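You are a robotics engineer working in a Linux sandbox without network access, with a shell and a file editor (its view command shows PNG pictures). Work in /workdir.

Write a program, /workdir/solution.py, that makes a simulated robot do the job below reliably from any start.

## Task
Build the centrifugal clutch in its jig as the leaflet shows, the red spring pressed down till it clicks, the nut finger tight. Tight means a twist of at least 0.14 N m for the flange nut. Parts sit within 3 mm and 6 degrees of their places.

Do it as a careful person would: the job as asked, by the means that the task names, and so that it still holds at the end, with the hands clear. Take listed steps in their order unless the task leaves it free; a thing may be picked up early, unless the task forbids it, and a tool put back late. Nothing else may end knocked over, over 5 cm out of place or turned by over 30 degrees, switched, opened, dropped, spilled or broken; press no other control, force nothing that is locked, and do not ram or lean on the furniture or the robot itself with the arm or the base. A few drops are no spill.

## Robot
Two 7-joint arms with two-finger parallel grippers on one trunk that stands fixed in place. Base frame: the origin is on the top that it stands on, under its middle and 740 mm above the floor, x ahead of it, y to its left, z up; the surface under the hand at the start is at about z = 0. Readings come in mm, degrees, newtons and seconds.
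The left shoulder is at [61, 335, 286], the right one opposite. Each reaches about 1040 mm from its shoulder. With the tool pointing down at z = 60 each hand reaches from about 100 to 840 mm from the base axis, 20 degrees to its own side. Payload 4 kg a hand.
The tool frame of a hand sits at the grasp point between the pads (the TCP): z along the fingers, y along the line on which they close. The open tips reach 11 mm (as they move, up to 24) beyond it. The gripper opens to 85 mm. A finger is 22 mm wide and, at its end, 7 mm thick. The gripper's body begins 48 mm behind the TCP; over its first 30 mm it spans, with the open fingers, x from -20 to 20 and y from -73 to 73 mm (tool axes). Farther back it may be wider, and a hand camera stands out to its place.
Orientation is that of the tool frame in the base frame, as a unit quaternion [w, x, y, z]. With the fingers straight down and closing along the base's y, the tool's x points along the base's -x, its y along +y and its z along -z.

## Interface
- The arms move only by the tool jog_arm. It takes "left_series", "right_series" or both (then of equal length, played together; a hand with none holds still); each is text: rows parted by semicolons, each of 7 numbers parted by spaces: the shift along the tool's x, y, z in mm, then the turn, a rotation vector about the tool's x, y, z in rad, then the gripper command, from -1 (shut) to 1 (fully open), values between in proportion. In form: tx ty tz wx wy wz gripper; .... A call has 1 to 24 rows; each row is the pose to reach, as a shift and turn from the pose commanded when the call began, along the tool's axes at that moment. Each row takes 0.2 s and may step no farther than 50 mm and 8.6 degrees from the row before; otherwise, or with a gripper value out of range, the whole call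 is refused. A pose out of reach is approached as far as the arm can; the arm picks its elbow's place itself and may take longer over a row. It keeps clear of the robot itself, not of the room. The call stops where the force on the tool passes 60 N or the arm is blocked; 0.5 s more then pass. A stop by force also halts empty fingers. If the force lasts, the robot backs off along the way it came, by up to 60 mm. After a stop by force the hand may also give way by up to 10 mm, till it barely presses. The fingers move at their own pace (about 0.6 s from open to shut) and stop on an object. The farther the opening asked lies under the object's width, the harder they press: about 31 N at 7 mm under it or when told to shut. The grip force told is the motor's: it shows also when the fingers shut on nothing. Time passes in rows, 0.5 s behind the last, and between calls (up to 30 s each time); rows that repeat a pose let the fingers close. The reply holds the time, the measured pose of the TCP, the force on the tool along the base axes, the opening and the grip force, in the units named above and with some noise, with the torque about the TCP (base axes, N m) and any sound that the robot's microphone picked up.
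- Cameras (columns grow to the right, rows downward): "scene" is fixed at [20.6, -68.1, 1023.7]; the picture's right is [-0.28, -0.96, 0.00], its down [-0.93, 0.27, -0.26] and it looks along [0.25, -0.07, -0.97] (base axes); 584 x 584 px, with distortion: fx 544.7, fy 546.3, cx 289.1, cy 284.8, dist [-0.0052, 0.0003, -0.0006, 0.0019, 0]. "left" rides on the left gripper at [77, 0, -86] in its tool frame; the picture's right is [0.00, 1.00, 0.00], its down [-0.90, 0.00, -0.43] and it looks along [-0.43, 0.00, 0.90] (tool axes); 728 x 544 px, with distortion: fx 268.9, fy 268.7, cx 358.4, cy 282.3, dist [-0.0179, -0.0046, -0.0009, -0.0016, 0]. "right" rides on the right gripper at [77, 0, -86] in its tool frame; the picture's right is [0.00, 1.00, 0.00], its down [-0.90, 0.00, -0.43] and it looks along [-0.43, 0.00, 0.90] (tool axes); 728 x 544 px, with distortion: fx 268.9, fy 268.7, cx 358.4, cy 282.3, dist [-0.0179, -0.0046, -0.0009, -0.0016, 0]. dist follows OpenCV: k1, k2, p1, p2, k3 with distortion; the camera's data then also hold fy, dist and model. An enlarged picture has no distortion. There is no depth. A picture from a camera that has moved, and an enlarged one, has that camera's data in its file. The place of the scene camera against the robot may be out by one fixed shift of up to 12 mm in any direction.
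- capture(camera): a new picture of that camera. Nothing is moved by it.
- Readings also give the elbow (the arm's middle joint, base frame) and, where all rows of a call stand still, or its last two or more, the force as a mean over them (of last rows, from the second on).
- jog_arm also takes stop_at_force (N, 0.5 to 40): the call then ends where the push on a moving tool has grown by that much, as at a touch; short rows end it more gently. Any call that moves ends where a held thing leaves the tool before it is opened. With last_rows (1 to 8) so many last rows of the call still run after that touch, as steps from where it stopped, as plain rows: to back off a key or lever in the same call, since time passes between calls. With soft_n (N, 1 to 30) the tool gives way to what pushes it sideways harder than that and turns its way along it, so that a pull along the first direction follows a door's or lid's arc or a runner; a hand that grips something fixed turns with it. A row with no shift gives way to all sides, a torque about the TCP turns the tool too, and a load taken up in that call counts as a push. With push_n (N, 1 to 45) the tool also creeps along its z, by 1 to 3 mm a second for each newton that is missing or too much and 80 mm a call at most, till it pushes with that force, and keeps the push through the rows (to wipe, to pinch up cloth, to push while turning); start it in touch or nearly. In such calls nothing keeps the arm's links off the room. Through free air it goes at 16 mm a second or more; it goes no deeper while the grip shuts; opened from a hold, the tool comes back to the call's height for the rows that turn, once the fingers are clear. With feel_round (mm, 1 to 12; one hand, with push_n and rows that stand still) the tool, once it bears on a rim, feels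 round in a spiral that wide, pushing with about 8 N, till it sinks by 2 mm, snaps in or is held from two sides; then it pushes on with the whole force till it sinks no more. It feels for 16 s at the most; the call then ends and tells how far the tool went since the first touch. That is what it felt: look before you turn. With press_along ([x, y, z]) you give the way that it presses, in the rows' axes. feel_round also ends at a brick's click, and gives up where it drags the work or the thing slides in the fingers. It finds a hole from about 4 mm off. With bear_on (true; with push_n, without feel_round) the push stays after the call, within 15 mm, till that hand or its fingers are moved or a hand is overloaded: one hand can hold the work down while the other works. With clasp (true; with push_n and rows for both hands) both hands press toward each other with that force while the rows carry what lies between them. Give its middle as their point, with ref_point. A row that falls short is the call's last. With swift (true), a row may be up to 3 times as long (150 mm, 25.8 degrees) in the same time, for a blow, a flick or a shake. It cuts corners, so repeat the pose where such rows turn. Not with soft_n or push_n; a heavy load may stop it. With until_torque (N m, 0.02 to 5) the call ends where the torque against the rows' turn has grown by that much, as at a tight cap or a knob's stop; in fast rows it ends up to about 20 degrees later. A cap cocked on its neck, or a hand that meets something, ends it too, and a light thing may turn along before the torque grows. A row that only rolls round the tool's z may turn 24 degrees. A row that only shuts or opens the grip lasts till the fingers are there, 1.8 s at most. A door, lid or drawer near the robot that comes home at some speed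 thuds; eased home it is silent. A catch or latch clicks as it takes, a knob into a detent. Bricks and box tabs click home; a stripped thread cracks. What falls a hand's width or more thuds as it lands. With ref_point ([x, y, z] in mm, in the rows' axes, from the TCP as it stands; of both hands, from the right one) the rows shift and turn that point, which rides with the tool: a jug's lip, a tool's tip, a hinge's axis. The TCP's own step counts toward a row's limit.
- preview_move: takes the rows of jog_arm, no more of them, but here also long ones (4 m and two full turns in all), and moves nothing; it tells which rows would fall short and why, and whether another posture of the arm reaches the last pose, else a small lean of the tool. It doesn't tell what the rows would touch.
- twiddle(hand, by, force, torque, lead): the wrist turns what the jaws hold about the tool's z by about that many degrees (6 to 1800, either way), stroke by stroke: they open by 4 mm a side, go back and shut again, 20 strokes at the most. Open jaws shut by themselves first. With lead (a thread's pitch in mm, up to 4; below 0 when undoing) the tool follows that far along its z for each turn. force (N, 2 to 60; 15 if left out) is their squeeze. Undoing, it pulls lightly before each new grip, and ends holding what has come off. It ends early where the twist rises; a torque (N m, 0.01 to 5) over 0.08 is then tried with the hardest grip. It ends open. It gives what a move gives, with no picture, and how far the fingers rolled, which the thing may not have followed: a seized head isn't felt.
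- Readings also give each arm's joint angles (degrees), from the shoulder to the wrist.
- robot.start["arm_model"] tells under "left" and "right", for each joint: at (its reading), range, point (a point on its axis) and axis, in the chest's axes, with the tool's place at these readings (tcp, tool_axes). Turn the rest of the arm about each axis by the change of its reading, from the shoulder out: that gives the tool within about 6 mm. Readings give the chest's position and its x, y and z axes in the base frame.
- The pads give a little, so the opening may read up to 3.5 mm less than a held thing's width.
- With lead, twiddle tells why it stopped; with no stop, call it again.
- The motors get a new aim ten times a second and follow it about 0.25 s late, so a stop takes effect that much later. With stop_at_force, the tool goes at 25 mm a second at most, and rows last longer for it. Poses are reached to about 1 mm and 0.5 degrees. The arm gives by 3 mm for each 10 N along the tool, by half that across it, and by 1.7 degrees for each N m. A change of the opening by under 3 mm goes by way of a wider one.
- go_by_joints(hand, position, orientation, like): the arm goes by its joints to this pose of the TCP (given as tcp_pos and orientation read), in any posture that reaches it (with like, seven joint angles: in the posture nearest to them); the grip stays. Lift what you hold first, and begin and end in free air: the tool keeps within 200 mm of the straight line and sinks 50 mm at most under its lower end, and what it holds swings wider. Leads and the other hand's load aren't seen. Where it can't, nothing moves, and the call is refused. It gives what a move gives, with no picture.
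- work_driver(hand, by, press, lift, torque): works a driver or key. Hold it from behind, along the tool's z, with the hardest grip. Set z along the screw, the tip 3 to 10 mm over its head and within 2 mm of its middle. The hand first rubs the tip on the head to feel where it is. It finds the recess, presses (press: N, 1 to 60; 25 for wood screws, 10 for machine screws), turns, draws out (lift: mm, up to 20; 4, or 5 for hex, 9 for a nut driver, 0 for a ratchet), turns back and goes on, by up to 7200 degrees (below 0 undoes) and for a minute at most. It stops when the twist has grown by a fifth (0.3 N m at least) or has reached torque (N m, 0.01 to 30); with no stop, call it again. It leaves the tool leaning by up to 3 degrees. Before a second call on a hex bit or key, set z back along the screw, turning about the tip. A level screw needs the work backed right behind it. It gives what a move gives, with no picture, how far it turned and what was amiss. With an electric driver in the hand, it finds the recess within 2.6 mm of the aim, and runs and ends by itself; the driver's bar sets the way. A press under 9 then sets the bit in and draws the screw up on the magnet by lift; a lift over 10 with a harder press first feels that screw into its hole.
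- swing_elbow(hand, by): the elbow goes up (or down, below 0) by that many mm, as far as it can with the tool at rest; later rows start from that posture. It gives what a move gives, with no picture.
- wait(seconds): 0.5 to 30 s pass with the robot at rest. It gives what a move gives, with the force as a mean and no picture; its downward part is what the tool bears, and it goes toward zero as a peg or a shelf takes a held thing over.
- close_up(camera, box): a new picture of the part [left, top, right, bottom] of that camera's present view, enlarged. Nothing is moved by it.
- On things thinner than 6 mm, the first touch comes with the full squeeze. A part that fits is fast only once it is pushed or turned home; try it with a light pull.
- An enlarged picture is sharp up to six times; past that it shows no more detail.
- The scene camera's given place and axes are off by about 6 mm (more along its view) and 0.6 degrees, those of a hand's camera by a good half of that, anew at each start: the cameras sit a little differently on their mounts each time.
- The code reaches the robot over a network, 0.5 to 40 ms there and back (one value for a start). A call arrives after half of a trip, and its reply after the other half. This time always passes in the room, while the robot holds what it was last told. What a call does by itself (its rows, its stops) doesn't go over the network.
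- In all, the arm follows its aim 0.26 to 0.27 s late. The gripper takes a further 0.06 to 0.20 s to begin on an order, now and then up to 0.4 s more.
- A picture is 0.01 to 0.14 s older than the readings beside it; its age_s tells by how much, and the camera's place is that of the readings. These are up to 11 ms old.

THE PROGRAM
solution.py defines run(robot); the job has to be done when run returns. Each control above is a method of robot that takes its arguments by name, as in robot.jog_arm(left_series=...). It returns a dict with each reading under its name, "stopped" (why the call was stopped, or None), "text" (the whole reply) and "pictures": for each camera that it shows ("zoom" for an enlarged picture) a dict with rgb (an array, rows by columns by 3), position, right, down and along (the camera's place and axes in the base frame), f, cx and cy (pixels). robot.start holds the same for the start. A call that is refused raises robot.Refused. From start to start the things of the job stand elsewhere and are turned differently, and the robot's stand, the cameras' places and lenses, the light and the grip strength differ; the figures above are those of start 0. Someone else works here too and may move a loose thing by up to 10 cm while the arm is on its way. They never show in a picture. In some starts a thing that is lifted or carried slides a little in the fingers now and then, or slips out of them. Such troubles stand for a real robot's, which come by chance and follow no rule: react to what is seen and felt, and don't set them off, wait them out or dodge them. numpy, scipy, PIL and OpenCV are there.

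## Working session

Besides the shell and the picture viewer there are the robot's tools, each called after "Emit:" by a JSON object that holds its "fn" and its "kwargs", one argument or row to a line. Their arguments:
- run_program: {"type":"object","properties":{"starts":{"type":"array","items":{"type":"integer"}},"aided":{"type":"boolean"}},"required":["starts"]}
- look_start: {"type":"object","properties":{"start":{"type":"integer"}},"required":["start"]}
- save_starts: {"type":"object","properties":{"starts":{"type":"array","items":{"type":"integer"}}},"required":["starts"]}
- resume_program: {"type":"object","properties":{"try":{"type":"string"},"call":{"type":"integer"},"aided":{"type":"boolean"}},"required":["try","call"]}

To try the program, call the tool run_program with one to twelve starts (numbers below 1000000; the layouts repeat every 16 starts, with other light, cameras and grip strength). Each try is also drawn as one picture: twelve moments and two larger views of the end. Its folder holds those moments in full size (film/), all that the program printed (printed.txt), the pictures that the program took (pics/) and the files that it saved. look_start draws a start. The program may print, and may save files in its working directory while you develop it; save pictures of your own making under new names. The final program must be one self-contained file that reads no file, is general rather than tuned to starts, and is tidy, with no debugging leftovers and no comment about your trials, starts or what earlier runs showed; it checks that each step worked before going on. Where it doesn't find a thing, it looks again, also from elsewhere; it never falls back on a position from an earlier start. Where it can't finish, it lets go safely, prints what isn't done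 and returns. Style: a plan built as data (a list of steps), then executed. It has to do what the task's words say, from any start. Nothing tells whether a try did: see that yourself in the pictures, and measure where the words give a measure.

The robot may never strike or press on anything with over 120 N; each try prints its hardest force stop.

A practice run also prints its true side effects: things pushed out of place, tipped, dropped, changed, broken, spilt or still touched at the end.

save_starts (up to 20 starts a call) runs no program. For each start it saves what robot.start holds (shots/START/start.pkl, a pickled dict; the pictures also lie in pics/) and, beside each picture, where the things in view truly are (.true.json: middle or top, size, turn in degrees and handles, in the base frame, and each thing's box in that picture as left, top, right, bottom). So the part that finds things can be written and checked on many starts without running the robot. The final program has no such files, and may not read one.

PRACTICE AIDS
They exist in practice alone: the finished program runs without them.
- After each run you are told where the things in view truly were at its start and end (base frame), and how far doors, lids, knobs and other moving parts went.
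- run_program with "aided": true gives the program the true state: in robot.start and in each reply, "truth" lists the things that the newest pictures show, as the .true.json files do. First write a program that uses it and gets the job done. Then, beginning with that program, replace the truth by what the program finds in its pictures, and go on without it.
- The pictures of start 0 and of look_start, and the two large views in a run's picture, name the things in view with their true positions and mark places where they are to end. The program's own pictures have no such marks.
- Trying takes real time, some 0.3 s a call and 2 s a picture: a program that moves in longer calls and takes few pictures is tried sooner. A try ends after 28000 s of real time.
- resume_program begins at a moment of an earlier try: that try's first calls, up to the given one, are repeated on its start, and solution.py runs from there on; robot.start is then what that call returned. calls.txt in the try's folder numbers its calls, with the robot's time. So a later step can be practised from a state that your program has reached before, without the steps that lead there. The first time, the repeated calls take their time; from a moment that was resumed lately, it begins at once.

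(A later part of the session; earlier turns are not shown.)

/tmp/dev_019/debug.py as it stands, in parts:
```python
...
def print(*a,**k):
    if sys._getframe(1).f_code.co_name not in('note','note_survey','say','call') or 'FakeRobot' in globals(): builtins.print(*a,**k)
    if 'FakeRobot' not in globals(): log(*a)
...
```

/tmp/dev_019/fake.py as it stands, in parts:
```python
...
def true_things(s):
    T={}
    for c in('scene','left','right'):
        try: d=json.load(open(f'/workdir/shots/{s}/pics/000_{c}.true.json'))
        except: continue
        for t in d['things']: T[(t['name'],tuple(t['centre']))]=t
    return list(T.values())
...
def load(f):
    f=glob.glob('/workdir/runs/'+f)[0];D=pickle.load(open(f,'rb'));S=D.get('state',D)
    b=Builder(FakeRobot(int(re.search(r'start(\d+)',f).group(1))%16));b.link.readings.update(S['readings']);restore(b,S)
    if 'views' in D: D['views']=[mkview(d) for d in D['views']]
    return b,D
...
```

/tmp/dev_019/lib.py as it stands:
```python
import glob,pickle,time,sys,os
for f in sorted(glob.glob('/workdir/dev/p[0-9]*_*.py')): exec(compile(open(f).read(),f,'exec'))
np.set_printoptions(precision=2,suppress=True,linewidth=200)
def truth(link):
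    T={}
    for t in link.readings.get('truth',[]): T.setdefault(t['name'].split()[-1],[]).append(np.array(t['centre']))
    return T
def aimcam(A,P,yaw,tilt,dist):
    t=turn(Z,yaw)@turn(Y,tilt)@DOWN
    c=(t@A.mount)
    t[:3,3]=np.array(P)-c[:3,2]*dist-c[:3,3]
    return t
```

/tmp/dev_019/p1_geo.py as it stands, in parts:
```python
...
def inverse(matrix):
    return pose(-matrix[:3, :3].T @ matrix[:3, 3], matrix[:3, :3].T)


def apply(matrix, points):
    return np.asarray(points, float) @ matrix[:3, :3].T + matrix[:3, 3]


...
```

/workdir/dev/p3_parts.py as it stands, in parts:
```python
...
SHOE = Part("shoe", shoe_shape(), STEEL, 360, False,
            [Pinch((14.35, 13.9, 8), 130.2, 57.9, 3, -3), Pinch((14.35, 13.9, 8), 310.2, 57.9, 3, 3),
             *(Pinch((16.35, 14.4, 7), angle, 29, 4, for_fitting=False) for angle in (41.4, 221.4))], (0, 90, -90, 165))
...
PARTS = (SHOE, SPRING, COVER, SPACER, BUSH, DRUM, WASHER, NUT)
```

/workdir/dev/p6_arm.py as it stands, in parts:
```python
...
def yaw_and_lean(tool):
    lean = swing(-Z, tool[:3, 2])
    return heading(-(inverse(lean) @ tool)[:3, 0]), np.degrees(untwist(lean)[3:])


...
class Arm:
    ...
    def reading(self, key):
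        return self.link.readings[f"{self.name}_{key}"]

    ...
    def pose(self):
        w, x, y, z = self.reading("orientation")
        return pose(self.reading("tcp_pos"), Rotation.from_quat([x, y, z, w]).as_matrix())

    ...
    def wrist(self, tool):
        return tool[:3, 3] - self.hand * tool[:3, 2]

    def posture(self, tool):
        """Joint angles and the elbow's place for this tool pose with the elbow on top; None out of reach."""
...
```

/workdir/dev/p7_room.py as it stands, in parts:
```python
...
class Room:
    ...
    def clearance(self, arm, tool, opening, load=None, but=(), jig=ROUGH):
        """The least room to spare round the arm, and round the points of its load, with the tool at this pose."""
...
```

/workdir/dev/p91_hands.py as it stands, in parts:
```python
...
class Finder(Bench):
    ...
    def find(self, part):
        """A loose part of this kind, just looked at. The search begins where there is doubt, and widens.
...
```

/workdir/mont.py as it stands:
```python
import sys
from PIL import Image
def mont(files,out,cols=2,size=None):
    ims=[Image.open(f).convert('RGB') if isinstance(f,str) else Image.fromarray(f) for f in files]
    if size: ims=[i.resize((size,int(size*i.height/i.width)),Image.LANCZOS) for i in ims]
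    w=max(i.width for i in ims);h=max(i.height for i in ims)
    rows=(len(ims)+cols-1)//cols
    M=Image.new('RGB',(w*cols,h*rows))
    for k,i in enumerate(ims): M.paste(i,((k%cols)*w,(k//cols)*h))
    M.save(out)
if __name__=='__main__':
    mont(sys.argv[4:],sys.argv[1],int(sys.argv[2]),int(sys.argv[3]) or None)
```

```bash
cd /workdir; cat dev/p91_hands.py
```

```text
# ---------------------------------------------------------------- finding, taking and putting down

# How far under a part's width the fingers are told to close. Squeezed hard, a thin part creeps out of the very tips.
FULL_SQUEEZE, LIGHT_SQUEEZE = 10.0, 4.5


@dataclass
class Way:
    """How to take a part and where it is to go. Once it is taken, `held` is its pose in the tool's frame."""
    arm: Arm
    part: Part
    grip: Grip
    opening: float
    goal: np.ndarray
    to_jig: bool
    held: np.ndarray = None

    @property
    def width(self):
        return self.grip.pinch.width

    @property
    def load(self):
        return apply(self.held, self.part.shape.corners[::7])

    @property
    def holds(self):
        least = max(self.arm.grip + 1.2, self.width - 4.5)
        return self.arm.grip < self.width and least < self.arm.opening < self.width + 2.9

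    @property
    def gap(self):
        """How high the part is over its goal."""
        self.check_hold()
        return (apply(self.arm.pose @ self.held, self.part.shape.middle) - apply(self.goal, self.part.shape.middle))[2]

    def tool_at(self, gap):
        return shift(z=gap) @ self.goal @ inverse(self.held)

    def check_hold(self):
        if not self.holds:
            raise Trouble(f"the {self.part.name} is not in the fingers")


class Finder(Bench):
    """Keeps track of the loose parts, and of those that are on the back plate."""
    SURE = 0.5

    def __init__(self, robot):
        super().__init__(robot)
        self.wanted = PARTS
        self.doubts, self.jig_in_doubt = [], False
        self.stack = []

    def screens(self):
        return [(BACK_PLATE, self.room.jig), *((part.shape, self.room.jig @ place) for part, place in self.stack)]

    def survey(self, views):
        """Brings the list of loose things up to date with views from high up."""
        sights = [Overview(view, self.room) for view in views if view]
        self.room.marks = np.vstack([self.room.marks, *(sight.marks for sight in sights)])
        things = [thing for thing in self.room.things if not any(sight.shows(thing) for sight in sights)]
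        things += [thing for sight in sights for thing in sight.things(self.wanted)]
        self.room.things = []
        for thing in sorted(things, key=lambda thing: -thing.likeness[thing.part]):
            if all(norm((thing.middle - other.middle)[:2]) > max(12, other.radius / 2) for other in self.room.things):
                self.room.things.append(thing)
        self.note_survey(sights)

    def inspect(self, thing, part):
        """Looks at a thing from two sides, and gives what it proves to be; None if it is no part."""
        kinds = [kind for kind, score in thing.likeness.items() if score > 0.5 * thing.likeness[part]]
        point, at_jig = thing.middle, self.room.over_jig(thing.middle)
        half = max(kind.shape.radius for kind in kinds) + 26
        views = self.two_views(point, half, but=[thing], jig=FULL if at_jig else ROUGH)
        if not views:
            return None
        self.room.things.remove(thing)
        floor = point[2] - part.height / 2 if at_jig else self.room.floor(point)
        found = {kind: recognise(kind, point, floor, views) for kind in kinds}
        kind = max(kinds, key=lambda kind: found[kind][0])
        self.note("inspect", kind, {k.name: round(v[0], 2) for k, v in found.items()}, found[kind][1], views)
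        if found[kind][0] < self.SURE:
            return None
        self.room.things.append(Thing(kind, trued(kind, found[kind][1], views), views=views))
        return self.room.things[-1]

    def fallen_on_jig(self, part, views):
        """The pose of a part that lies on the jig or close beside it, apart from those that are built in; or None."""
        places = [found for height in (10, 40, 70)
                  for found in likely_places(part, apply(self.room.jig, (0, 0, height)), views, 66, 5)]
        best = (self.SURE + 0.05, None)
        for _, place in sorted(places, key=lambda found: -found[0])[:8]:
            score, where = recognise(part, place, place[2] - part.height / 2, views, 8)
            if score > best[0] and Overview(views[0], self.room).hue_suits(part, where):
                inner = apply(where, part.shape.inner_points())
                if sum(shape.contains(apply(inverse(at), inner)).mean() for shape, at in self.screens()) < 0.25:
                    best = (score, where)
        self.note("onjig", part, *best, views)
        return best[1]

    def search_jig(self, part):
        views = self.two_views(apply(self.room.jig, (0, 0, 50)), 85, jig=BARE)
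        where = self.fallen_on_jig(part, views) if views else None
        if where is None:
            return None
        found, self.jig_in_doubt = Thing(part, where, views=views), True
        self.room.things = [thing for thing in self.room.things if norm(thing.middle - found.middle) > 25] + [found]
        return found

    def find(self, part):
        """A loose part of this kind, just looked at. The search begins where there is doubt, and widens.
        A part that may be left on the jig comes first, as it would be in the way of the next."""
        if found := self.jig_in_doubt and self.search_jig(part):
            return found
        doubts, self.doubts, self.jig_in_doubt = self.doubts, [], False
        searches = [(doubts, 0.22, False), (self.board_tiles(), 0.1, True),
                    (self.table_tiles(), 0.1, False), (self.board_tiles()[::-1], 0.02, True)]
        for places, least, jig_too in searches:
            self.survey([self.overview(place) for place in places])
            tried = []
            while hopes := [thing for thing in self.room.things if thing.hope(part) > least
                            and all(norm(thing.middle - place) > 12 for place in tried)]:
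                thing = max(hopes, key=lambda thing: thing.hope(part) + self.room.over_jig(thing.middle))
                tried.append(thing.middle)
                found = self.inspect(thing, part)
                if found and found.part is part:
                    return found
                if thing.solid and not found:
                    self.survey([self.overview(thing.middle)])
            if found := jig_too and self.search_jig(part):
                return found
        raise Lost(f"no {part.name} is to be seen")


class Hands(Finder):
    """Takes loose parts and puts them down."""

    def __init__(self, robot):
        super().__init__(robot)
        self.carried = None
        self.failed_grasps = []

    def room_to_take(self, arm, thing, grip, least):
        """The opening with which the hand gets round the thing with this grip, or None."""
        tool = thing.where @ grip.tool
        before = tool @ shift(z=-30)
        if min(arm.slack(tool), arm.slack(before)) < 0:
            return None
        if any(norm(tool[:3, 3] - other[:3, 3]) < 15 and abs(tool[:3, 1] @ other[:3, 1]) > 0.93
               and tool[:3, 2] @ other[:3, 2] > 0.96 for other in self.failed_grasps[-3:]):
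            return None
        sight = dict(but=[thing], jig=FULL if self.room.over_jig(thing.middle) else ROUGH)
        if self.room.clearance(arm, tool, grip.pinch.width, **sight) >= least:
            for extra in (14, 9, 5):
                opening = min(grip.pinch.width + extra, OPEN)
                if all(self.room.clearance(arm, t, opening, **sight) >= least for t in (tool, before)):
                    return opening
        return None

    def ways_to_jig(self, thing, seats, least):
        """Ways that take the part straight to one of its seats."""
        options = [(grip.cost + 30 * rank - min(arm.slack(thing.where @ grip.tool), 30)
                    + 0.05 * np.degrees(norm(untwist(inverse(arm.pose) @ thing.where @ grip.tool)[3:])), arm, grip)
                   for rank, arm in enumerate(self.arms_for(thing.middle)) for grip in fitting_grips(thing.part)]
        for _, arm, grip in sorted(options, key=lambda option: option[0]):
            opening = self.room_to_take(arm, thing, grip, least)
            seat = opening and self.best_seat(arm, thing.part, grip, seats)
            if seat is not None:
                yield Way(arm, thing.part, grip, opening, seat, True)

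    def best_seat(self, arm, part, grip, seats):
        """The seat at which a hand with this grip has most room, for the nut also to turn; None if it has none."""
        best = (-np.inf, None)
        for seat in seats:
            tool = seat @ grip.tool
            tools = [tool @ turn(Z, roll) for roll in ((0, 40, 80, 120, 155) if part is NUT else (0,))]
            slack = min(map(arm.slack, [shift(z=SHAFT_TOP + 28 - seat[2, 3]) @ tool, *tools]))
            if slack > 0:
                room = min(self.room.clearance(arm, t, min(grip.pinch.width + 7, OPEN), jig=BARE) for t in tools)
                turning = np.degrees(norm(untwist(inverse(arm.pose) @ tool)[3:]))
                score = 20 * min(room, 2.5) + min(slack, 30) - 0.05 * turning
                if room > 0 and score > best[0]:
                    best = (score, seat)
        return best[1]

    def free_spots(self, but=()):
        """Places on the board with room all round, the best first."""
        grid = [(x, y, BOARD_TOP) for x in range(-240, 241, 20) for y in range(-100, 101, 20)]
        spots = apply(self.room.board, grid)
        room = np.minimum(self.room.bulk_distance(spots, but), cKDTree(self.room.marks).query(spots[:, :2])[0] + 4)
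        cost = np.linalg.norm(spots - self.room.jig[:3, 3], axis=1) / 8
        cost -= np.minimum(room, 80) + 3 * np.minimum(room, 50) + np.minimum(self.room.leaflet_distance(spots), 150) / 4
        chosen = []
        for spot in spots[np.argsort(cost)]:
            if len(chosen) < 4 and all(norm(spot - other) > 70 for other in chosen):
                chosen.append(spot)
        return chosen

    def ways_to_spot(self, thing, least):
        """Ways that lay the part down afresh: upright, or so that it falls upright, or on a side nearer to that.
        From a cramped place it may also be just moved to where there is room to turn it."""
        part, spots, now = thing.part, self.free_spots([thing]), tilt_of(thing.where)
        grips = other_grips(part, thing.where)
        tilts = [tilt for tilt in (20, 40) if tilt < part.safe_tilt] + [rest for rest in part.rests if rest > 0]
        cramped = self.room.bulk_distance(thing.middle[None], [thing])[0] < 35 or self.room.floor(thing.middle) == 0
        for rest in (0, *(tilt for tilt in tilts if tilt < now + (40 if cramped else -40))):
            options = []
            for grip, sign in itertools.product(grips, (1, -1) if rest else (1,)):
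                tipped = turn(grip.tool[:3, 1], sign * rest)
                slant = angle_between((tipped @ grip.tool)[:3, 2], -Z)
                if slant < 62 and (rest == 0 or part is not SHOE or grip.pinch.for_fitting):
                    options += [(grip.cost + 0.3 * slant + 30 * rank, arm, grip, tipped)
                                for rank, arm in enumerate(self.arms_for(thing.middle))]
            for _, arm, grip, tipped in sorted(options, key=lambda option: option[0]):
                opening = self.room_to_take(arm, thing, grip, least)
                goal = opening and self.best_spot(arm, part, grip, tipped, spots, [thing])
                if goal is not None:
                    yield Way(arm, part, grip, opening, goal, False)

    def best_spot(self, arm, part, grip, tipped, spots, but=()):
        """Where, and turned how, the part is best laid down; None if the hand has no room for it."""
        for spot in spots:
            goals = [resting(part, turn(Z, yaw) @ tipped, spot, BOARD_TOP) for yaw in range(0, 360, 30)]
            for goal in sorted(goals, key=lambda goal: -arm.slack(goal @ grip.tool))[:5]:
                width, low = grip.pinch.width, 5 if part.thin else 2.5
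                needs = [(low, width, 0), (low, min(width + 12, OPEN), 0), (25, width, 6), (90, width, 6)]
                tools = [shift(z=height) @ goal @ grip.tool for height, *_ in needs]
                if all(arm.slack(tool) > 5 and self.room.clearance(arm, tool, opening, but=but) > room
                       for tool, (_, opening, room) in zip(tools, needs)):
                    return goal
        return None

    def ways(self, thing, seats):
        """Ways to take a thing: those with room to spare first, and of them those that go straight to the jig."""
        for least in (-1.0 if thing.part.height < 6 else 0.0, -1.8, -4.0):
            if tilt_of(thing.where) < 45:
                yield from itertools.islice(self.ways_to_jig(thing, seats, least), 5)
            yield from itertools.islice(self.ways_to_spot(thing, least), 8)

    def come_over(self, thing, seats):
        """Chooses a way, brings the hand over the thing and measures it once more."""
        part = thing.part
        for way in self.ways(thing, seats):
            tool = thing.where @ way.grip.tool
            way.arm.grip = way.opening
            if self.room.travel(way.arm, shift(z=12) @ tool @ shift(z=-22), but=[thing], then=[tool]):
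                break
        else:
            self.failed_grasps.clear()
            raise Trouble(f"neither hand can get at the {part.name}")
        view = way.arm.photo(thing.middle, part.shape.radius + 14)
        seen = fit(part.shape, thing.where, [view], shifts=(1, 1, 0.3), turns=(0.5, 0.5, 2))
        score = agreement(part.shape, seen, [view])
        self.note("before", part, f"{way.arm.name} jig={way.to_jig} open={way.opening} {yaw_and_lean(tool)} {score:.2f}", seen, [view])
        if score < self.SURE - 0.12:
            raise Trouble(f"the {part.name} is no longer where it was")
        views = [*thing.views, view]
        return way, trued(part, fit(part.shape, seen, views, FINE[2:]), views)

    def take(self, thing, seats):
        """Takes a part and lifts it; gives the way that was chosen."""
        self.doubts = [thing.middle]
        way, where = self.come_over(thing, seats)
        arm, tool = way.arm, where @ way.grip.tool
        on_floor = self.room.ground_distance(apply(where, [way.grip.pinch.point]))[0] < 3
        on_floor |= way.part.thin and self.room.over_jig(thing.middle)
        self.room.things.remove(thing)
        self.carried, way.held = way, inverse(way.grip.tool)
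        self.failed_grasps.append(tool)
        arm.go_exactly(tool @ shift(z=-22))
        closing = tip_depth(way.width) - tip_depth(way.opening)
        ahead = (tool[:3, 3] - arm.pose[:3, 3]) @ tool[:3, 2] + on_floor * (closing + 3)
        touched = arm.feel_way(ahead * tool[:3, 2], 4)
        short = (tool[:3, 3] - arm.pose[:3, 3]) @ tool[:3, 2]
        self.say("   descent", touched, round(short, 2), on_floor, arm.reading("contact_force"), untwist(inverse(tool) @ arm.pose)[:3])
        if touched and short > 2.5:
            raise Trouble(f"the fingers met something beside the {way.part.name}")
        if on_floor and touched and abs(closing - 1.3) > 0.4:
            arm.jog([(0, 0, 1.3 - closing, 0, 0, 0)])
        arm.set_grip(way.width - (LIGHT_SQUEEZE if on_floor and way.part.thin else FULL_SQUEEZE))
        way.held = inverse(arm.pose) @ where
        way.held[1, 3] -= apply(way.held, way.grip.pinch.point)[1]
        self.say("   closed", arm.opening, way.width, arm.reading("gripper_force"), arm.reading("contact_force"))
        way.check_hold()
        self.lift(way)
        self.doubts, self.failed_grasps = [], []
        return way

    def lift(self, way):
        """Lifts a held part, but lets go of one that is stuck."""
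        if way.arm.feel_way(7 * Z, 6 + np.clip(way.arm.reading("contact_force")[2], 0, 20), pace=1.5):
            self.let_go(way)
            raise Trouble(f"the {way.part.name} doesn't come up")
        self.back_off(way)
        way.check_hold()

    def back_off(self, way):
        """Draws the hand back and up, till it and its load are clear of the table's things and of the shaft."""
        arm = way.arm
        back = arm.pose @ shift(z=-12)
        lowest = apply(back, np.vstack([(0, 0, 24), *(way.load if way.holds else ())]))[:, 2].min()
        top = BOARD_TOP + SHAFT_TOP + 12 if self.room.over_jig(back[:3, 3]) else 0
        arm.follow([back, shift(z=max(33, top - lowest)) @ back], pace=15)

    def let_go(self, way, extra=7):
        if self.carried:
            way.arm.set_grip(max(way.width + extra, way.arm.opening))
        self.carried = None
        self.back_off(way)

    def see_in_hand(self, way):
        """Measures how the part sits in the fingers. One picture tells little of its distance, so that is changed
        only if the part has plainly slid."""
        shape = way.part.shape
        view = way.arm.photo(apply(way.arm.pose @ way.held, shape.middle), shape.radius + 20)
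        view.screens += self.screens()
        axes, felt = view.tool[:3, :3], view.tool @ way.held
        starts = [felt] + [pose(axes @ (x, 0, z)) @ felt for x, z in ((4, 0), (-4, 0), (0, 5))]
        free = [fit(shape, start, [view], COARSE + FINE, shifts=(4, 0.4, 4), turns=(1, 8, 6), axes=axes)
                for start in starts]
        free = max(free, key=lambda where: agreement(shape, where, [view]))
        middle, ray = apply(felt, shape.middle), unit(apply(felt, shape.middle) - view.eye)
        spin = heading((inverse(felt) @ free)[:3, 0])
        spun = felt @ shift(*shape.middle) @ turn(Z, spin) @ shift(*-shape.middle)
        kept = fit(shape, spun, [view], shifts=(0.6, 0.4, 0.1), turns=(0.2, 0.3, 1.5), axes=axes)
        across = norm(np.cross(apply(free, shape.middle) - middle, ray))
        tipped = angle_between(free[:3, 2], felt[:3, 2])
        scores = [agreement(shape, where, [view]) for where in (kept, free)]
        slid = (across > 1.2 or tipped > 3) and scores[1] > scores[0] + 0.03
        self.say("   in hand", np.round(scores, 2), f"across {across:.1f} tipped {tipped:.1f} spin {spin:.1f} slid {slid}", *(axes.T @ (apply(w, shape.middle) - middle) for w in (kept, free)), way.arm.opening)
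        if max(scores) > 0.35:
            way.held = inverse(view.tool) @ (free if slid else kept)
        self.note("held", way.part, "", view.tool @ way.held, [view])

    def carry(self, way, where, then):
        """Takes the held part to a pose from which it can go on to another, and looks at it there."""
        if not self.room.travel(way.arm, where @ inverse(way.held), way.load, then=[then @ inverse(way.held)]):
            raise Trouble(f"there is no clear way for the {way.part.name}")
        way.check_hold()
        self.see_in_hand(way)

    def lay_down(self, way):
        """Lays a held part on its free spot."""
        arm = way.arm
        self.carry(way, shift(z=25) @ way.goal, way.goal)
        arm.go_exactly(way.tool_at(10))
        arm.feel_way(-14 * Z, 3, pace=1.5)
        way.check_hold()
        self.room.things.append(Thing(way.part, arm.pose @ way.held))
        self.let_go(way, 12)

    def recover(self):
        """Gets the hand clear after a trouble. A part that it still holds is laid down."""
        way = self.carried
        if way is None:
            return
        try:
            if way.holds:
                self.lift(way)
                tipped = pose(rotation=way.goal[:3, :3])
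                way.goal = self.best_spot(way.arm, way.part, way.grip, tipped, self.free_spots())
                way.to_jig = False
                if way.goal is not None:
                    return self.lay_down(way)
        except (Trouble, self.link.Refused) as trouble:
            print(f"Laying the {way.part.name} down: {trouble}.")
        if way.holds:
            way.arm.feel_way(-apply(way.arm.pose, way.load)[:, 2].min() * Z, 4, pace=5)
        self.doubts = [way.arm.pose[:3, 3] * (1, 1, 0)]
        self.jig_in_doubt |= norm(way.arm.pose[:2, 3] - self.room.jig[:2, 3]) < 100
        self.let_go(way)
```

```bash
cd /workdir; cat dev/p92_build.py dev/debug.py dev/fake.py
```

```text
# ---------------------------------------------------------------- building

@dataclass
class Step:
    """One part to fit. Heights are those of its underside over the board: `seat` when it is home, `entry` where it
    meets its pin or the shaft. It is on once it is less than `on` over its seat. `turns` are the ways it may face,
    `seek` names how it finds its way on, and `finish` what is done to it then."""
    name: str
    part: Part
    seat: float
    entry: float
    on: float
    turns: tuple
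    seek: str = "feel_in"
    finish: str = "release"


class Builder(Hands):
    """Carries out the steps of a plan."""
    ROUNDS = 16

    def seats(self, step):
        taken = [heading(place[:3, 0]) for part, place in self.stack if part is step.part]
        return [self.room.jig @ turn(Z, yaw) @ shift(z=step.seat) for yaw in step.turns
                if all(abs(wrap(yaw - other)) > 30 for other in taken)]

    def do(self, step):
        """Fits one part, and tries again when something goes wrong."""
        way = None
        for _ in range(self.ROUNDS):
            try:
                upset, way = way, None
                self.recover()
                if upset and upset.to_jig and self.room.over_jig(upset.arm.pose[:3, 3]):
                    if self.confirm(step, upset, step.finish == "release", felt_on=False):
                        return
                thing = self.find(step.part)
                if self.is_home(step, thing):
                    return
                way = self.take(thing, self.seats(step))
                if way.to_jig:
                    self.put_on(step, way)
                    if self.confirm(step, way, getattr(self, step.finish)(way), felt_on=True):
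                        return
                else:
                    self.lay_down(way)
                way = None
            except (Trouble, self.link.Refused) as trouble:
                print(f"{step.name}: {trouble}.")
        raise Lost(f"the {step.name} doesn't go on")

    def is_home(self, step, thing):
        """Whether a part that was found as a loose one has got on a free seat after all, and is fast there."""
        part = step.part
        for seat in self.seats(step):
            if norm(thing.middle - apply(seat, part.shape.middle)) < 3:
                for arm, grip in itertools.product(self.arms_for(thing.middle), fitting_grips(part)):
                    if self.best_seat(arm, part, grip, [seat]) is not None:
                        way = Way(arm, part, grip, OPEN, seat, True)
                        return self.confirm(step, way, step.finish == "release", felt_on=False)
        return False

    def see_pins(self, way):
        """Measures the back plate with the camera of the hand that is over it."""
        view = way.arm.photo(apply(self.room.jig, (0, 0, 65)), 50)
        view.screens += self.screens()[1:] + [(way.part.shape, view.tool @ way.held)]
        jig = fit(BACK_PLATE, self.room.jig, [view], shifts=(1, 1, 0), turns=(0, 0, 2))
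        self.say("   jig", untwist(inverse(self.room.jig) @ jig) * [1, 1, 1, 57, 57, 57], agreement(BACK_PLATE, jig, [view]))
        if agreement(BACK_PLATE, jig, [view]) > 0.42:
            way.goal = jig @ inverse(self.room.jig) @ way.goal
            self.room.jig = jig

    def put_on(self, step, way):
        """Lowers the held part on its pins or on the shaft. Each new try seeks more widely for the way in."""
        for width in (3, 4, 6):
            self.carry(way, shift(z=SHAFT_TOP + 14 - step.seat) @ way.goal, way.goal)
            if self.room.clearance(way.arm, way.tool_at(0), way.width, jig=BARE) < -2.5:
                raise Trouble(f"the {way.part.name} has slid too far in the fingers")
            if step.turns == THIRDS:
                self.see_pins(way)
            self.jig_in_doubt = True
            if step.entry < SHAFT_TOP:
                way.arm.go_exactly(way.tool_at(SHAFT_TOP + 6 - step.seat))
            getattr(self, step.seek)(step, way, width)
            if way.gap < step.on:
                return
            self.lift(way)
        raise Trouble(f"the {way.part.name} doesn't slide on")

    def feel_in(self, step, way, width):
        """Lowers the part, and feels round in a spiral if it bears on something."""
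        way.arm.go_exactly(way.tool_at(step.entry + 3 - step.seat))
        way.arm.feel_way(-(way.gap + 2) * Z, 5)
        self.say("   down", True, round(way.gap, 2), untwist(inverse(way.tool_at(way.gap)) @ way.arm.pose) * [1, 1, 1, 57, 57, 57])
        for _ in range(2):
            if way.gap > step.on:
                way.arm.feel_round(width)
                self.say("   round", round(way.gap, 2))

    def tap_in(self, step, way, width):
        """Tries places round the aim with a light touch till the part sinks past the pin's end, and lowers it there.
        Rubbing would tip a part that is held by its corners."""
        entry = step.entry - step.seat
        for aside in [(0, 0), (0, 0), *polar(0.4 * width, np.array([0, 180, 60, 240, 120, 300]) + 30 * width)]:
            way.arm.go_exactly(shift(*aside) @ way.tool_at(entry + 2.5))
            way.arm.feel_way(-8 * Z, 4, pace=0.7)
            self.say("   tap", np.round(aside, 1), round(way.gap, 2), untwist(inverse(way.tool_at(way.gap)) @ way.arm.pose) * [1, 1, 1, 57, 57, 57])
            if way.gap < entry - 3:
                way.arm.feel_way(-(way.gap + 2) * Z, 5)
                self.say("   down", True, round(way.gap, 2), way.arm.reading("contact_force"))
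                return

    def release(self, way):
        self.let_go(way)
        return True

    def press(self, way):
        """Presses the spring down, harder each time; tells whether it has clicked home."""
        for force in (10, 22, 36):
            if not self.link.latched:
                way.arm.feel_way(-(1.5 + 0.3 * force) * Z, force, pace=1)
                self.say("   press", force, way.arm.pose[:3, 3])
        self.let_go(way)
        return self.link.latched

    def screw(self, way):
        """Runs the nut down its thread; tells whether it is tight, that is, has stood the twist twice."""
        self.carried, stood = None, 0
        for _ in range(7):
            reply = self.link.call("twiddle", hand=way.arm.name, by=1800, lead=THREAD_PITCH, torque=NUT_TORQUE)
            self.say("   twiddle", reply["text"])
            stood = stood + 1 if "rose to the torque" in reply["text"] else 0
            if stood == 2 or way.arm.opening < way.width - 5:
                break
        way.arm.set_grip(way.width + 16)
        self.back_off(way)
        return stood == 2

    def seen_at(self, part, seat, least):
        """How the part lies at its seat or over it; None if the pictures agree less than `least` with that."""
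        shape = part.shape
        views = self.two_views(apply(seat, shape.middle), shape.radius + 20, jig=BARE)
        for view in views:
            view.screens += self.screens()
        best = (least, None)
        for height, yaw in itertools.product((0, 4, 8, 13), (0, 20, 40) if part is NUT else (0,)) if views else ():
            where = fit(shape, shift(z=height) @ seat @ turn(Z, yaw), views, COARSE[1:] + FINE, (2, 2, 3), (5, 5, 6))
            score = agreement(shape, where, views)
            self.say("   seen", height, round(score, 2), apply(where, shape.middle) - apply(seat, shape.middle), round(tilt_of(where), 1), round(heading((inverse(seat) @ where)[:3, 0]), 1))
            if score - 0.05 * (height > 0) > best[0]:
                best = (score, where)
        self.note("seated", part, best[0], best[1], views)
        return best[1]

    def confirm(self, step, way, fast, felt_on):
        """Checks that the part is home and fast, and goes back to it if not. Tells whether the step is done."""
        part, seat = step.part, way.goal
        for last in (False, False, True):
            where = self.seen_at(part, seat, 0.42 if felt_on else 0.55)
            if where is None and not (felt_on and fast):
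                return False
            where = seat if where is None else where
            off = apply(where, part.shape.middle) - apply(seat, part.shape.middle)
            rise = apply(where, part.shape.corners)[:, 2].max() - apply(seat, part.shape.corners)[:, 2].max()
            self.doubts = []
            if fast and max(norm(off), rise - 0.7) < (2.8 if last else 2.0):
                self.stack.append((part, inverse(self.room.jig) @ seat))
                self.room.built.append(Thing(part, seat))
                self.room.things = [thing for thing in self.room.things if not self.room.over_jig(thing.middle)]
                self.jig_in_doubt = False
                return True
            if last or norm(off[:2]) > 4:
                break
            print(f"{step.name}: it isn't home yet.")
            self.come_back(way, shift(z=off[2]) @ seat)
            fast = getattr(self, step.finish)(way)
        if part is NUT and norm(off) < 7:
            raise Lost("the nut is on its thread, but doesn't come down tight")
        if all(norm(thing.middle - apply(where, part.shape.middle)) > 12 for thing in self.room.things):
            self.room.things.append(Thing(part, where))
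        return False

    def come_back(self, way, where):
        """Brings the fingers round the nut again, or their tips down on any other part."""
        arm, tool = way.arm, where @ way.grip.tool
        arm.grip = way.width + 10 if way.part is NUT else max(way.width - 7, 13.5)
        if not self.room.travel(arm, shift(z=max(BOARD_TOP + SHAFT_TOP + 38 - tool[2, 3], 30)) @ tool, then=[tool]):
            raise Trouble(f"there is no way back to the {way.part.name}")
        arm.go_exactly(shift(z=22) @ tool)
        arm.feel_way(-22 * Z, 5 if way.part is NUT else 10)

    def clear_hands(self):
        self.recover()
        for arm in self.arms:
            arm.grip = OPEN
            if arm.away:
                self.room.travel(arm, arm.home)


ANY_TURN = tuple(range(0, 360, 15))
PLAN = [
    Step("first shoe", SHOE, PLATE_TOP, TALL_PIN_TOP, 6.3, THIRDS, seek="tap_in"),
    Step("second shoe", SHOE, PLATE_TOP, TALL_PIN_TOP, 6.3, THIRDS, seek="tap_in"),
    Step("third shoe", SHOE, PLATE_TOP, TALL_PIN_TOP, 6.3, THIRDS, seek="tap_in"),
    Step("red spring", SPRING, 49.3, TALL_PIN_TOP, 2.5, ANY_TURN, finish="press"),
    Step("cover", COVER, HUB_TOP, SHAFT_TOP, 5, THIRDS),
    Step("spacer", SPACER, 57.6, SHAFT_TOP, 3, ANY_TURN),
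    Step("bush", BUSH, 65.5, SHAFT_TOP, 3, ANY_TURN),
    Step("drum", DRUM, 40.0, SHAFT_TOP - 25, 3, ANY_TURN),
    Step("washer", WASHER, 83.5, SHAFT_TOP, 7, ANY_TURN),
    Step("flange nut", NUT, 86.0, SHAFT_TOP, 9, ANY_TURN, finish="screw"),
]


def run(robot):
    builder, todo = Builder(robot), list(PLAN)
    try:
        builder.survey(builder.learn_place())
        while todo:
            builder.wanted = [part for part in PARTS if any(step.part is part for step in todo)]
            builder.say("==", todo[0].name)
            builder.do(todo[0])
            print(f"Done: {todo.pop(0).name}.")
    except Exception as trouble:
        builder.say(traceback.format_exc())
        print(f"Stopped: {trouble}. Not done: {', '.join(step.name for step in todo)}.")
    try:
        builder.clear_hands()
    except Exception as trouble:
        builder.say(traceback.format_exc())
        print(f"The hands aren't parked: {trouble}.")
import re,traceback
T0=time.time()
import builtins
def log(*a):
    with open('log.txt','a') as f: builtins.print(*a,file=f)
def print(*a,**k):
    if sys._getframe(1).f_code.co_name not in('note','note_survey','say','call') or 'FakeRobot' in globals(): builtins.print(*a,**k)
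    if 'FakeRobot' not in globals(): log(*a)
def draw(view,items):
    im=view.rgb.copy()
    for sh,wh in items:
        _,px,_=view.outline(sh,wh)
        for p in px: cv2.circle(im,(int(round(p[0]*16)),int(round(p[1]*16))),14,(0,255,255),-1,cv2.LINE_AA,4)
    return im
def dump(v): return {k:x for k,x in v.__dict__.items() if k not in('tones','screens')}
COUNT=[0];CALLS=[0]
def tdump(t): return (t.part.name,t.where,{p.name:v for p,v in t.likeness.items()})
def state(self):
    room=self.room
    return dict(board=room.board,jig=room.jig,leaflet=room.leaflet,marks=room.marks,things=[tdump(t) for t in room.things],home=[a.home for a in self.arms],corr=[a.correction for a in self.arms],told=[(a.told_mount,a.lever) for a in self.arms],stack=[(p.name,w) for p,w in self.stack],grip=[a.grip for a in self.arms],readings={k:v for k,v in self.link.readings.items() if k not in('pictures','truth')},lens=[{k:(v if k!='rgb' else v.shape) for k,v in a.lens.items()} for a in self.arms])
def restore(self,S):
    P={p.name:p for p in PARTS};room=self.room
    room.board,room.jig,room.leaflet,room.marks=S['board'],S['jig'],S['leaflet'],S['marks']
    room.things=[Thing(P[n],w,{P[k]:v for k,v in L.items()}) for n,w,L in S['things']]
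    for k,a in enumerate(self.arms):
        a.home=S['home'][k];a.correction=S['corr'][k];a.told_mount,a.lever=S['told'][k];a.grip=S['grip'][k]
    self.stack=[(P[n],w) for n,w in S['stack']];room.built=[Thing(p,room.jig@w) for p,w in self.stack]
def note(self,what,part,text,where,views):
    COUNT[0]+=1
    mid=None if where is None else apply(where,part.shape.middle).round(1)
    print(f'{COUNT[0]:3d} c{CALLS[0]} t{time.time()-T0:.0f} {what} {part.name} {text} at',mid,'tilt',None if where is None else round(tilt_of(where),1))
    if not views: return
    ims=[draw(v,[] if where is None else [(part.shape,where)]) for v in views]
    h=min(i.shape[0] for i in ims)
    cv2.imwrite(f'n{COUNT[0]:03d}_{what}_{part.name}.jpg',np.hstack([i[:h] for i in ims])[...,::-1])
    pickle.dump(dict(views=[dump(v) for v in views],where=where,part=part.name,state=state(self)),open(f'n{COUNT[0]:03d}_{what}_{part.name}.pkl','wb'))
def note_survey(self,sights):
    if not sights: return
    COUNT[0]+=1
    print(f'{COUNT[0]:3d} c{CALLS[0]} t{time.time()-T0:.0f} survey {len(sights)}:','; '.join(f'{t.part.name} {t.likeness[t.part]:.2f} {t.middle.round().astype(int)}' for t in self.room.things if t.likeness[t.part]>0.2))
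    ims=[]
    for o in sights:
        v=o.view;im=v.rgb.copy()
        for t in self.room.things:
            p=v.project(t.middle)
            if v.shows(p): cv2.putText(im,f'{t.part.name[:4]}{t.likeness[t.part]:.2f}',(int(p[0])-30,int(p[1])-20),0,0.55,(255,255,0),2)
        ims.append(cv2.resize(im,(728,544)))
    while len(ims)>1 and len(ims)%3: ims.append(ims[0]*0)
    cv2.imwrite(f'n{COUNT[0]:03d}_survey.jpg',np.vstack([np.hstack(ims[k:k+3]) for k in range(0,len(ims),3)])[...,::-1])
    pickle.dump(dict(views=[dump(o.view) for o in sights],state=state(self)),open(f'n{COUNT[0]:03d}_survey.pkl','wb'))
def say(self,*a):
    a=[' | '.join(l for l in x.splitlines() if not re.match(r'(left|right)_(tcp|orient|joint|elbow|gripper|contact)|chest|time_s',l)) if isinstance(x,str) else (np.round(x,2) if isinstance(x,(np.ndarray,float)) else x) for x in a]
    print(*a,f'c{CALLS[0]}')
    if a[0]=='==': pickle.dump(state(self),open(f'state{CALLS[0]:04d}.pkl','wb'))
Bench.note=note;Bench.note_survey=note_survey;Bench.say=say
_call=Link.call
def call(self,name,**a):
    r=_call(self,name,**a);CALLS[0]+=1
    for l in r['text'].splitlines():
        if 'heard' in l: print('   !!',l,f'c{CALLS[0]}')
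    if r.get('stopped') and 'as much as was asked' not in r['stopped']: print('   !!',name,r['stopped'],f'c{CALLS[0]}')
    if name=='preview_move' and 'every row' not in r['text']: print('   !!',r['text'][:200],f'c{CALLS[0]}')
    return r
Link.call=call
import os
os.environ["OMP_NUM_THREADS"]="1";os.environ["OPENBLAS_NUM_THREADS"]="1"
exec(open('/workdir/dev/lib.py').read())
import json
sys.path.insert(0,'/workdir')
from mont import mont
class FakeRobot:
    class Refused(Exception): pass
    def __init__(s,n): s.start=pickle.load(open(f'/workdir/shots/{n}/start.pkl','rb'))
def true_things(s):
    T={}
    for c in('scene','left','right'):
        try: d=json.load(open(f'/workdir/shots/{s}/pics/000_{c}.true.json'))
        except: continue
        for t in d['things']: T[(t['name'],tuple(t['centre']))]=t
    return list(T.values())
def mkview(d):
    v=View.__new__(View);v.__dict__.update(d);v.tones={};v.screens=[];return v
def survey(s):
    f=sorted(glob.glob(f'/workdir/runs/*_start{s}/S.pkl'))[-1]
    D=pickle.load(open(f,'rb'));D['views']=[mkview(d) for d in D['views']];return D
def draw(view,items):
    im=view.rgb.copy()
    for sh,wh in items:
        _,px,_=view.outline(sh,wh)
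        for p in px: cv2.circle(im,(int(round(p[0]*16)),int(round(p[1]*16))),14,(0,255,255),-1,cv2.LINE_AA,4)
    return im
cv2.setNumThreads(1)
exec(open('/workdir/dev/debug.py').read())
def load(f):
    f=glob.glob('/workdir/runs/'+f)[0];D=pickle.load(open(f,'rb'));S=D.get('state',D)
    b=Builder(FakeRobot(int(re.search(r'start(\d+)',f).group(1))%16));b.link.readings.update(S['readings']);restore(b,S)
    if 'views' in D: D['views']=[mkview(d) for d in D['views']]
    return b,D
P={p.name:p for p in PARTS}
STEP={s.part:s for s in PLAN}
```

View /workdir/runs/023_start52/film.png

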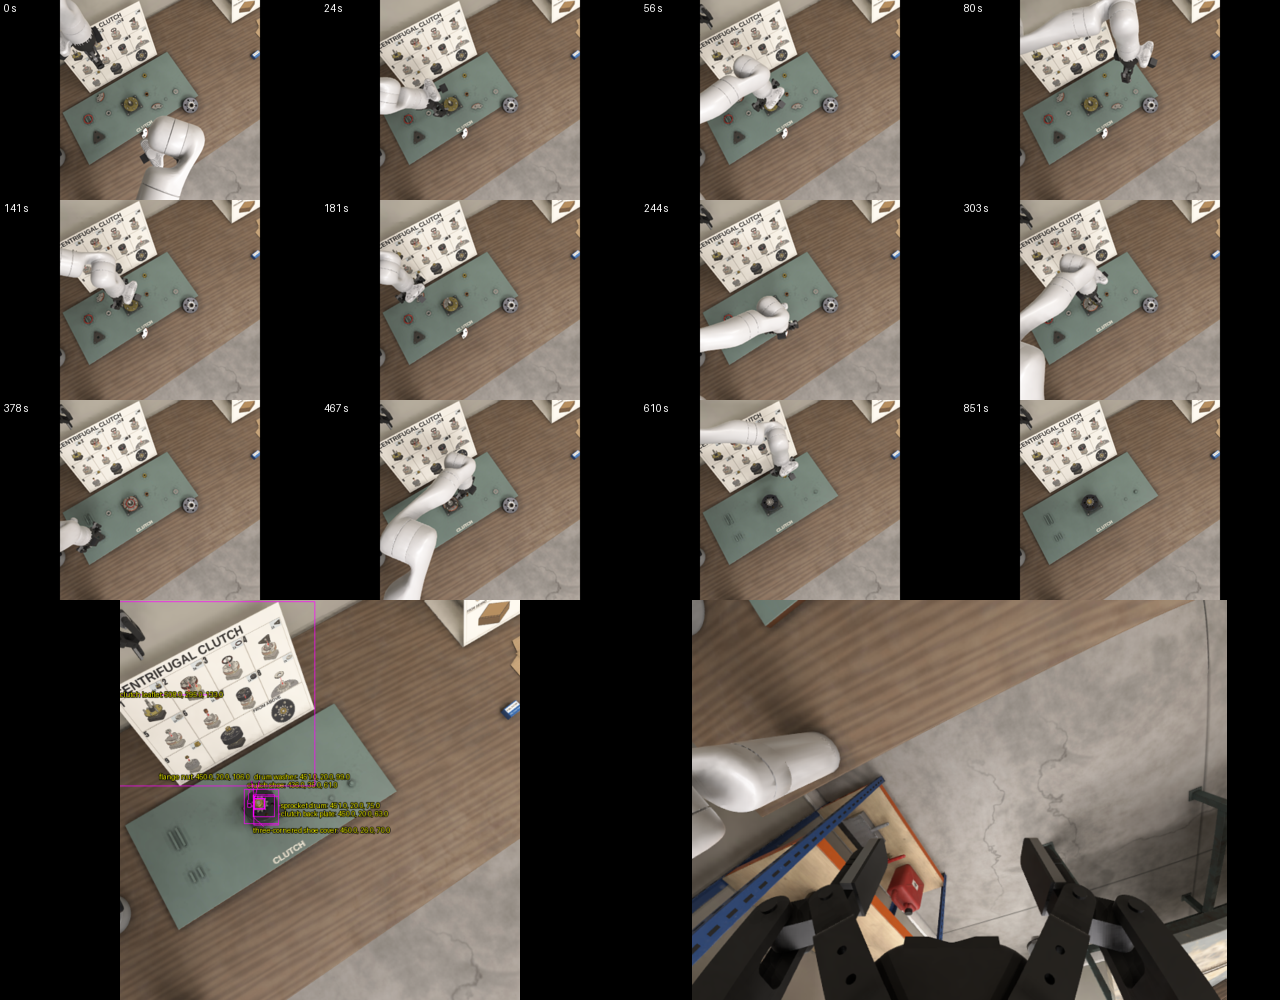

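```bash
cd /workdir; grep -n "WALL_BEHIND\|LEAFLET_" dev/p[1-5]*.py; cat > /tmp/a.py <<'E'
exec(open('/workdir/dev/fake.py').read())
np.set_printoptions(precision=1,suppress=True,linewidth=200)
for f in ('n001*pkl','n002*pkl','n003*pkl','n004*pkl','n005*pkl','n006*pkl','n007*pkl','n008*pkl','n009*pkl'):
    b,D=load('023_start52/'+f)
    a=b.arms[0]
    found=a.posture(a.pose)
    e=np.array(a.reading('elbow'))
    print(f,a.pose[:3,3],np.array(a.reading('joint angles')),found[0],e,found[1],apply(inverse(b.room.leaflet),e),apply(inverse(b.room.leaflet),a.shoulder))
print(b.room.leaflet, a.shoulder, a.ranges)
print(true_things(4))
E
python3 /tmp/a.py; ls runs/023_start52/pics | head -80 | tr '\n' ' '
```

```text
dev/p3_parts.py:6:LEAFLET_WIDTH, LEAFLET_HEIGHT, LEAFLET_LEAN, WALL_BEHIND = 420.0, 265.0, 134.0, 212.0
dev/p5_find.py:92:    if columns.sum() < 0.7 * LEAFLET_WIDTH:
dev/p5_find.py:99:    if abs(np.ptp(along[near]) - LEAFLET_WIDTH) > 25:
n001*pkl [666.6 178.1 268.2] [13.4 41.9  5.6 52.5 -9.8 80.5 49.7] [11.2 42.   0.  52.3 -5.9 80.2 47.5] [332.4 272.3 597.2] [336.2 275.4 598.5] [-177.1   72.8  597.2] [-450.   128.3  285.9]
n002*pkl [556.1 -58.  119.1] [42.5 56.2 10.5 51.2 -7.4 76.9 23.6] [38.7 56.1  0.  51.   1.4 76.6 19. ] [324.5  98.3 519.7] [332.6 111.6 520.4] [-183.7 -101.2  519.7] [-450.   128.3  285.9]
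n003*pkl [554.9 -53.9  73.1] [36.3 55.2 -3.2 62.   3.1 62.6 72.4] [37.9 55.1  0.  62.1  0.2 62.5 74.1] [338.9 129.8 527.1] [332.5 118.  526.5] [-169.5  -69.6  527.1] [-450.   128.3  285.9]
n004*pkl [432.6  37.  149.9] [46.1 31.5 12.6 95.  -8.5 54.2 20.2] [38.  31.4  0.  94.8 -0.4 53.6 12.8] [218.9 173.5 644.2] [232.8 195.  645. ] [-289.8  -26.9  644.2] [-450.   128.3  285.9]
n005*pkl [433.6  34.9 155.6] [46.4 33.8 11.5 89.8 -5.2 60.9 24.3] [39.4 33.7  0.  89.5  1.9 60.7 18. ] [228.8 165.5 635.1] [240.2 182.  636.2] [-279.9  -34.8  635.1] [-450.   128.3  285.9]
n006*pkl [334.1 144.4 117.6] [ 36.   22.   -0.1 120.5   3.7  40.8  35. ] [ 36.3  22.1   0.  120.5   3.6  40.9  34.9] [191.7 239.8 676.6] [187.3 236.4 675.9] [-317.6   39.2  676.6] [-450.   128.3  285.9]
n007*pkl [335.5 139.6  73. ] [ 35.2  26.7   0.9 125.9  -0.6  27.2  29.1] [ 34.7  26.7   0.  125.9   0.3  27.1  27.9] [218.6 223.  661.6] [215.4 222.1 661.7] [-290.5   22.6  661.6] [-450.   128.3  285.9]
n008*pkl [444.   -4.  147.7] [34.9 36.3 -9.9 86.7  7.  57.8 63.3] [41.  35.7  0.  87.   0.1 57.4 68.9] [267.3 194.  623.8] [245.3 168.5 627.4] [-241.6   -6.   623.8] [-450.   128.3  285.9]
n009*pkl [441.9  -0.1 155.6] [38.  36.4 -7.6 84.8  8.6 61.7 52.2] [42.7 36.   0.  85.   3.5 61.3 56.3] [261.9 181.3 622.6] [241.5 162.2 626.4] [-246.9  -18.7  622.6] [-450.   128.3  285.9]
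[[  1.    0.    0.  508.9]
 [ -0.    1.    0.  198.1]
 [ -0.   -0.    1.   -0. ]
 [  0.    0.    0.    1. ]] [ 59.9 329.9 285.9] [[-175.  175.]
 [-126.  126.]
 [-175.  175.]
 [   2.  145.]
 [-175.  175.]
 [-117.  117.]
 [-175.  175.]]
[{'name': 'clutch shoe', 'centre': [333.0, 143.0, 22.0], 'size': [39.0, 45.0, 16.0], 'yaw': -102.0, 'tilt': 0, 'foot_top_z': [14.0, 30.0], 'box': [576, 123, 609, 165]}, {'name': 'clutch shoe', 'centre': [432.0, -134.0, 16.0], 'size': [39.0, 45.0, 16.0], 'yaw': -83.0, 'tilt': 26, 'foot_top_z': [-1.0, 33.0], 'box': [379, 198, 405, 229]}, {'name': 'clutch shoe', 'centre': [556.0, -56.0, 22.0], 'size': [39.0, 45.0, 16.0], 'yaw': 28.0, 'tilt': 0, 'foot_top_z': [14.0, 30.0], 'box': [422, 270, 443, 301]}, {'name': 'three-cornered shoe cover', 'centre': [230.0, -23.0, 24.0], 'size': [62.0, 54.0, 2.0], 'yaw': 0.0, 'tilt': 0, 'foot_top_z': [23.0, 26.0], 'box': [462, 15, 514, 80]}, {'name': 'drum spacer', 'centre': [330.0, 49.0, 18.0], 'size': [24.0, 23.0, 8.0], 'yaw': -89.0, 'tilt': 0, 'foot_top_z': [14.0, 22.0], 'box': [515, 130, 536, 150]}, {'name': 'bronze bush', 'centre': [545.0, 28.0, 23.0], 'size': [17.0, 17.0, 18.0], 'yaw': 148.0, 'tilt': 0, 'foot_top_z': [14.0, 32.0], 'box': [475, 275, 489, 288]}, {'name': 'sprocket drum', 'centre': [700.0, -141.0, 31.0], 'size': [82.0, 82.0, 44.0], 'yaw': -34.0, 'tilt': 14, 'foot_top_z': [-4.0, 67.0], 'box': [359, 332, 403, 373]}, {'name': 'drum washer', 'centre': [680.0, -40.0, 24.0], 'size': [26.0, 26.0, 2.0], 'yaw': 0.0, 'tilt': 0, 'foot_top_z': [23.0, 26.0], 'box': [426, 339, 440, 351]}, {'name': 'red garter spring', 'centre': [230.0, 75.0, 26.0], 'size': [47.0, 47.0, 5.0], 'yaw': 0.0, 'tilt': 0, 'foot_top_z': [23.0, 28.0], 'box': [548, 25, 590, 75]}, {'name': 'flange nut', 'centre': [590.0, 124.0, 20.0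], 'size': [22.0, 22.0, 12.0], 'yaw': 34.0, 'tilt': 0, 'foot_top_z': [14.0, 26.0], 'box': [522, 296, 537, 309]}, {'name': 'clutch leaflet', 'centre': [507.0, 296.0, 133.0], 'size': [420.0, 193.0, 265.0], 'yaw': 0.0, 'tilt': 0, 'foot_top_z': [0.0, 265.0], 'box': [540, 99, 764, 500]}, {'name': 'clutch back plate', 'centre': [450.0, 20.0, 63.0], 'size': [71.0, 71.0, 97.0], 'yaw': 0.0, 'tilt': 0, 'foot_top_z': [14.0, 111.0], 'box': [470, 205, 528, 254]}, {'name': 'clutch board', 'centre': [450.0, 30.0, 14.0], 'size': [640.0, 300.0, 28.0], 'yaw': 0.0, 'tilt': 0, 'foot_top_z': [0.0, 28.0], 'box': [387, -49, 679, 376]}]
000_left.json 000_left.png 000_right.json 000_right.png 000_scene.json 000_scene.png 007_zoom.json 007_zoom.png 010_zoom.json 010_zoom.png 014_zoom.json 014_zoom.png 017_zoom.json 017_zoom.png 023_zoom.json 023_zoom.png 031_zoom.json 031_zoom.png 034_zoom.json 034_zoom.png 038_zoom.json 038_zoom.png 042_zoom.json 042_zoom.png 045_zoom.json 045_zoom.png 049_zoom.json 049_zoom.png 057_zoom.json 057_zoom.png 060_zoom.json 060_zoom.png 063_zoom.json 063_zoom.png 067_zoom.json 067_zoom.png 071_zoom.json 071_zoom.png 074_zoom.json 074_zoom.png 078_zoom.json 078_zoom.png 089_zoom.json 089_zoom.png 090_zoom.json 090_zoom.png 107_zoom.json 107_zoom.png 110_zoom.json 110_zoom.png 116_zoom.json 116_zoom.png 119_zoom.json 119_zoom.png 123_zoom.json 123_zoom.png 136_zoom.json 136_zoom.png 137_zoom.json 137_zoom.png 153_zoom.json 153_zoom.png 156_zoom.json 156_zoom.png 162_zoom.json 162_zoom.png 165_zoom.json 165_zoom.png 170_zoom.json 170_zoom.png 184_zoom.json 184_zoom.png 192_zoom.json 192_zoom.png 195_zoom.json 195_zoom.png 199_zoom.json 199_zoom.png 208_zoom.json 208_zoom.png 
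```

```bash
cd /workdir; grep -l "blocked" runs/*/log.txt | head -30; grep -h "blocked" runs/*/log.txt | cut -c1-200 | head -30; grep -h -o "hardest press of base[^|]*" runs/02[0-3]*/log.txt | sort | uniq -c | sort -rn | head -20; grep -o "hardest press of base[^|]*" runs/023_start52/log.txt | tail -1
```

```text
runs/023_start52/log.txt
   !! jog_arm stopped in row 9 (left hand): the arm was blocked (upper arm on something outside); the commanded pose is now the measured one c93
second shoe: the left arm was stopped on its way: stopped in row 9 (left hand): the arm was blocked (upper arm on something outside); the commanded pose is now the measured one.
      4 hardest press of base, trunk or arm so far: 63 N 
hardest press of base, trunk or arm so far: 63 N 
```

```bash
cd /workdir; cat > /tmp/a.py <<'E'
exec(open('/workdir/dev/fake.py').read())
np.set_printoptions(precision=1,suppress=True,linewidth=200)
b,D=load('023_start52/state0091.pkl')
a=b.arms[0]
print(a.pose[:3,3],a.reading('joint angles'),a.reading('elbow'))
class Stop(Exception): pass
def follow(path,**k):
    for t in path:
        f=a.posture(t)
        print(t[:3,3],np.array(yaw_and_lean(t)[0]),yaw_and_lean(t)[1],f[0],f[1],a.wrist(t),round(b.room.clearance(a,t,85),1))
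    raise Stop
a.follow=follow
a.can_follow=lambda p:True
b.wanted=PARTS
try: b.find(SHOE)
except Stop: pass
E
python3 /tmp/a.py; cat runs/023_start52/pics/089_zoom.json | head -c 1500; ls runs/023_start52/pics | wc -l
```

```text
[433.6  34.9 155.6] [46.4, 33.8, 11.5, 89.8, -5.2, 60.9, 24.3] [228.8, 165.5, 635.1]
[430.7  66.5 149.1] 119.39447545797793 [0.3 0.8 0. ] [35.2 30.   0.  97.6 -0.3 53.2 25.6] [231.6 208.7 650.4] [435.1  65.1 458.6] 47.7
[422.8  95.1 142.6] 117.09857166372916 [-3.2 -0.3  0. ] [ 31.1  26.6   0.  105.4  -3.6  46.2  34.2] [221.3 232.6 662.1] [421.4 112.1 451.7] 59.0
[410.2 120.2 136.1] 114.80266786948035 [-6.6 -1.3  0. ] [ 26.9  23.6   0.  112.9  -8.2  39.6  44.4] [210.  253.7 671.6] [402.9 155.6 443.5] 74.3
[393.3 141.7 129.7] 112.50676407523152 [-10.   -2.4   0. ] [ 22.8  20.9   0.  120.2 -15.   33.6  56.8] [198.4 271.7 679. ] [380.3 195.3 434.2] 69.6
[372.6 159.  123.2] 110.21086028098274 [-13.4  -3.5   0. ] [ 18.6  18.7   0.  127.4 -24.8  28.5  72.5] [187.6 286.8 684.5] [353.9 230.7 423.7] 50.9
[348.6 172.1 116.7] 107.91495648673394 [-16.8  -4.6   0. ] [ 14.5  17.    0.  134.5 -38.7  24.6  92.5] [179.  299.1 688.3] [324.3 261.5 412. ] 36.3
[321.8 180.7 110.2] 105.61905269248514 [-20.2  -5.7   0. ] [ 10.4  16.1   0.  141.6 -57.1  22.6 117.4] [174.8 308.9 690.1] [291.9 287.5 399.2] 21.7
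{"position": [480.6, -22.8, 235.3], "right": [-0.772, -0.6356, 0.0037], "down": [-0.5733, 0.6989, 0.4277], "along": [-0.2743, 0.3281, -0.9039], "f": 695.0, "cx": 357.1, "cy": 143.9, "age_s": 0.039}172
```

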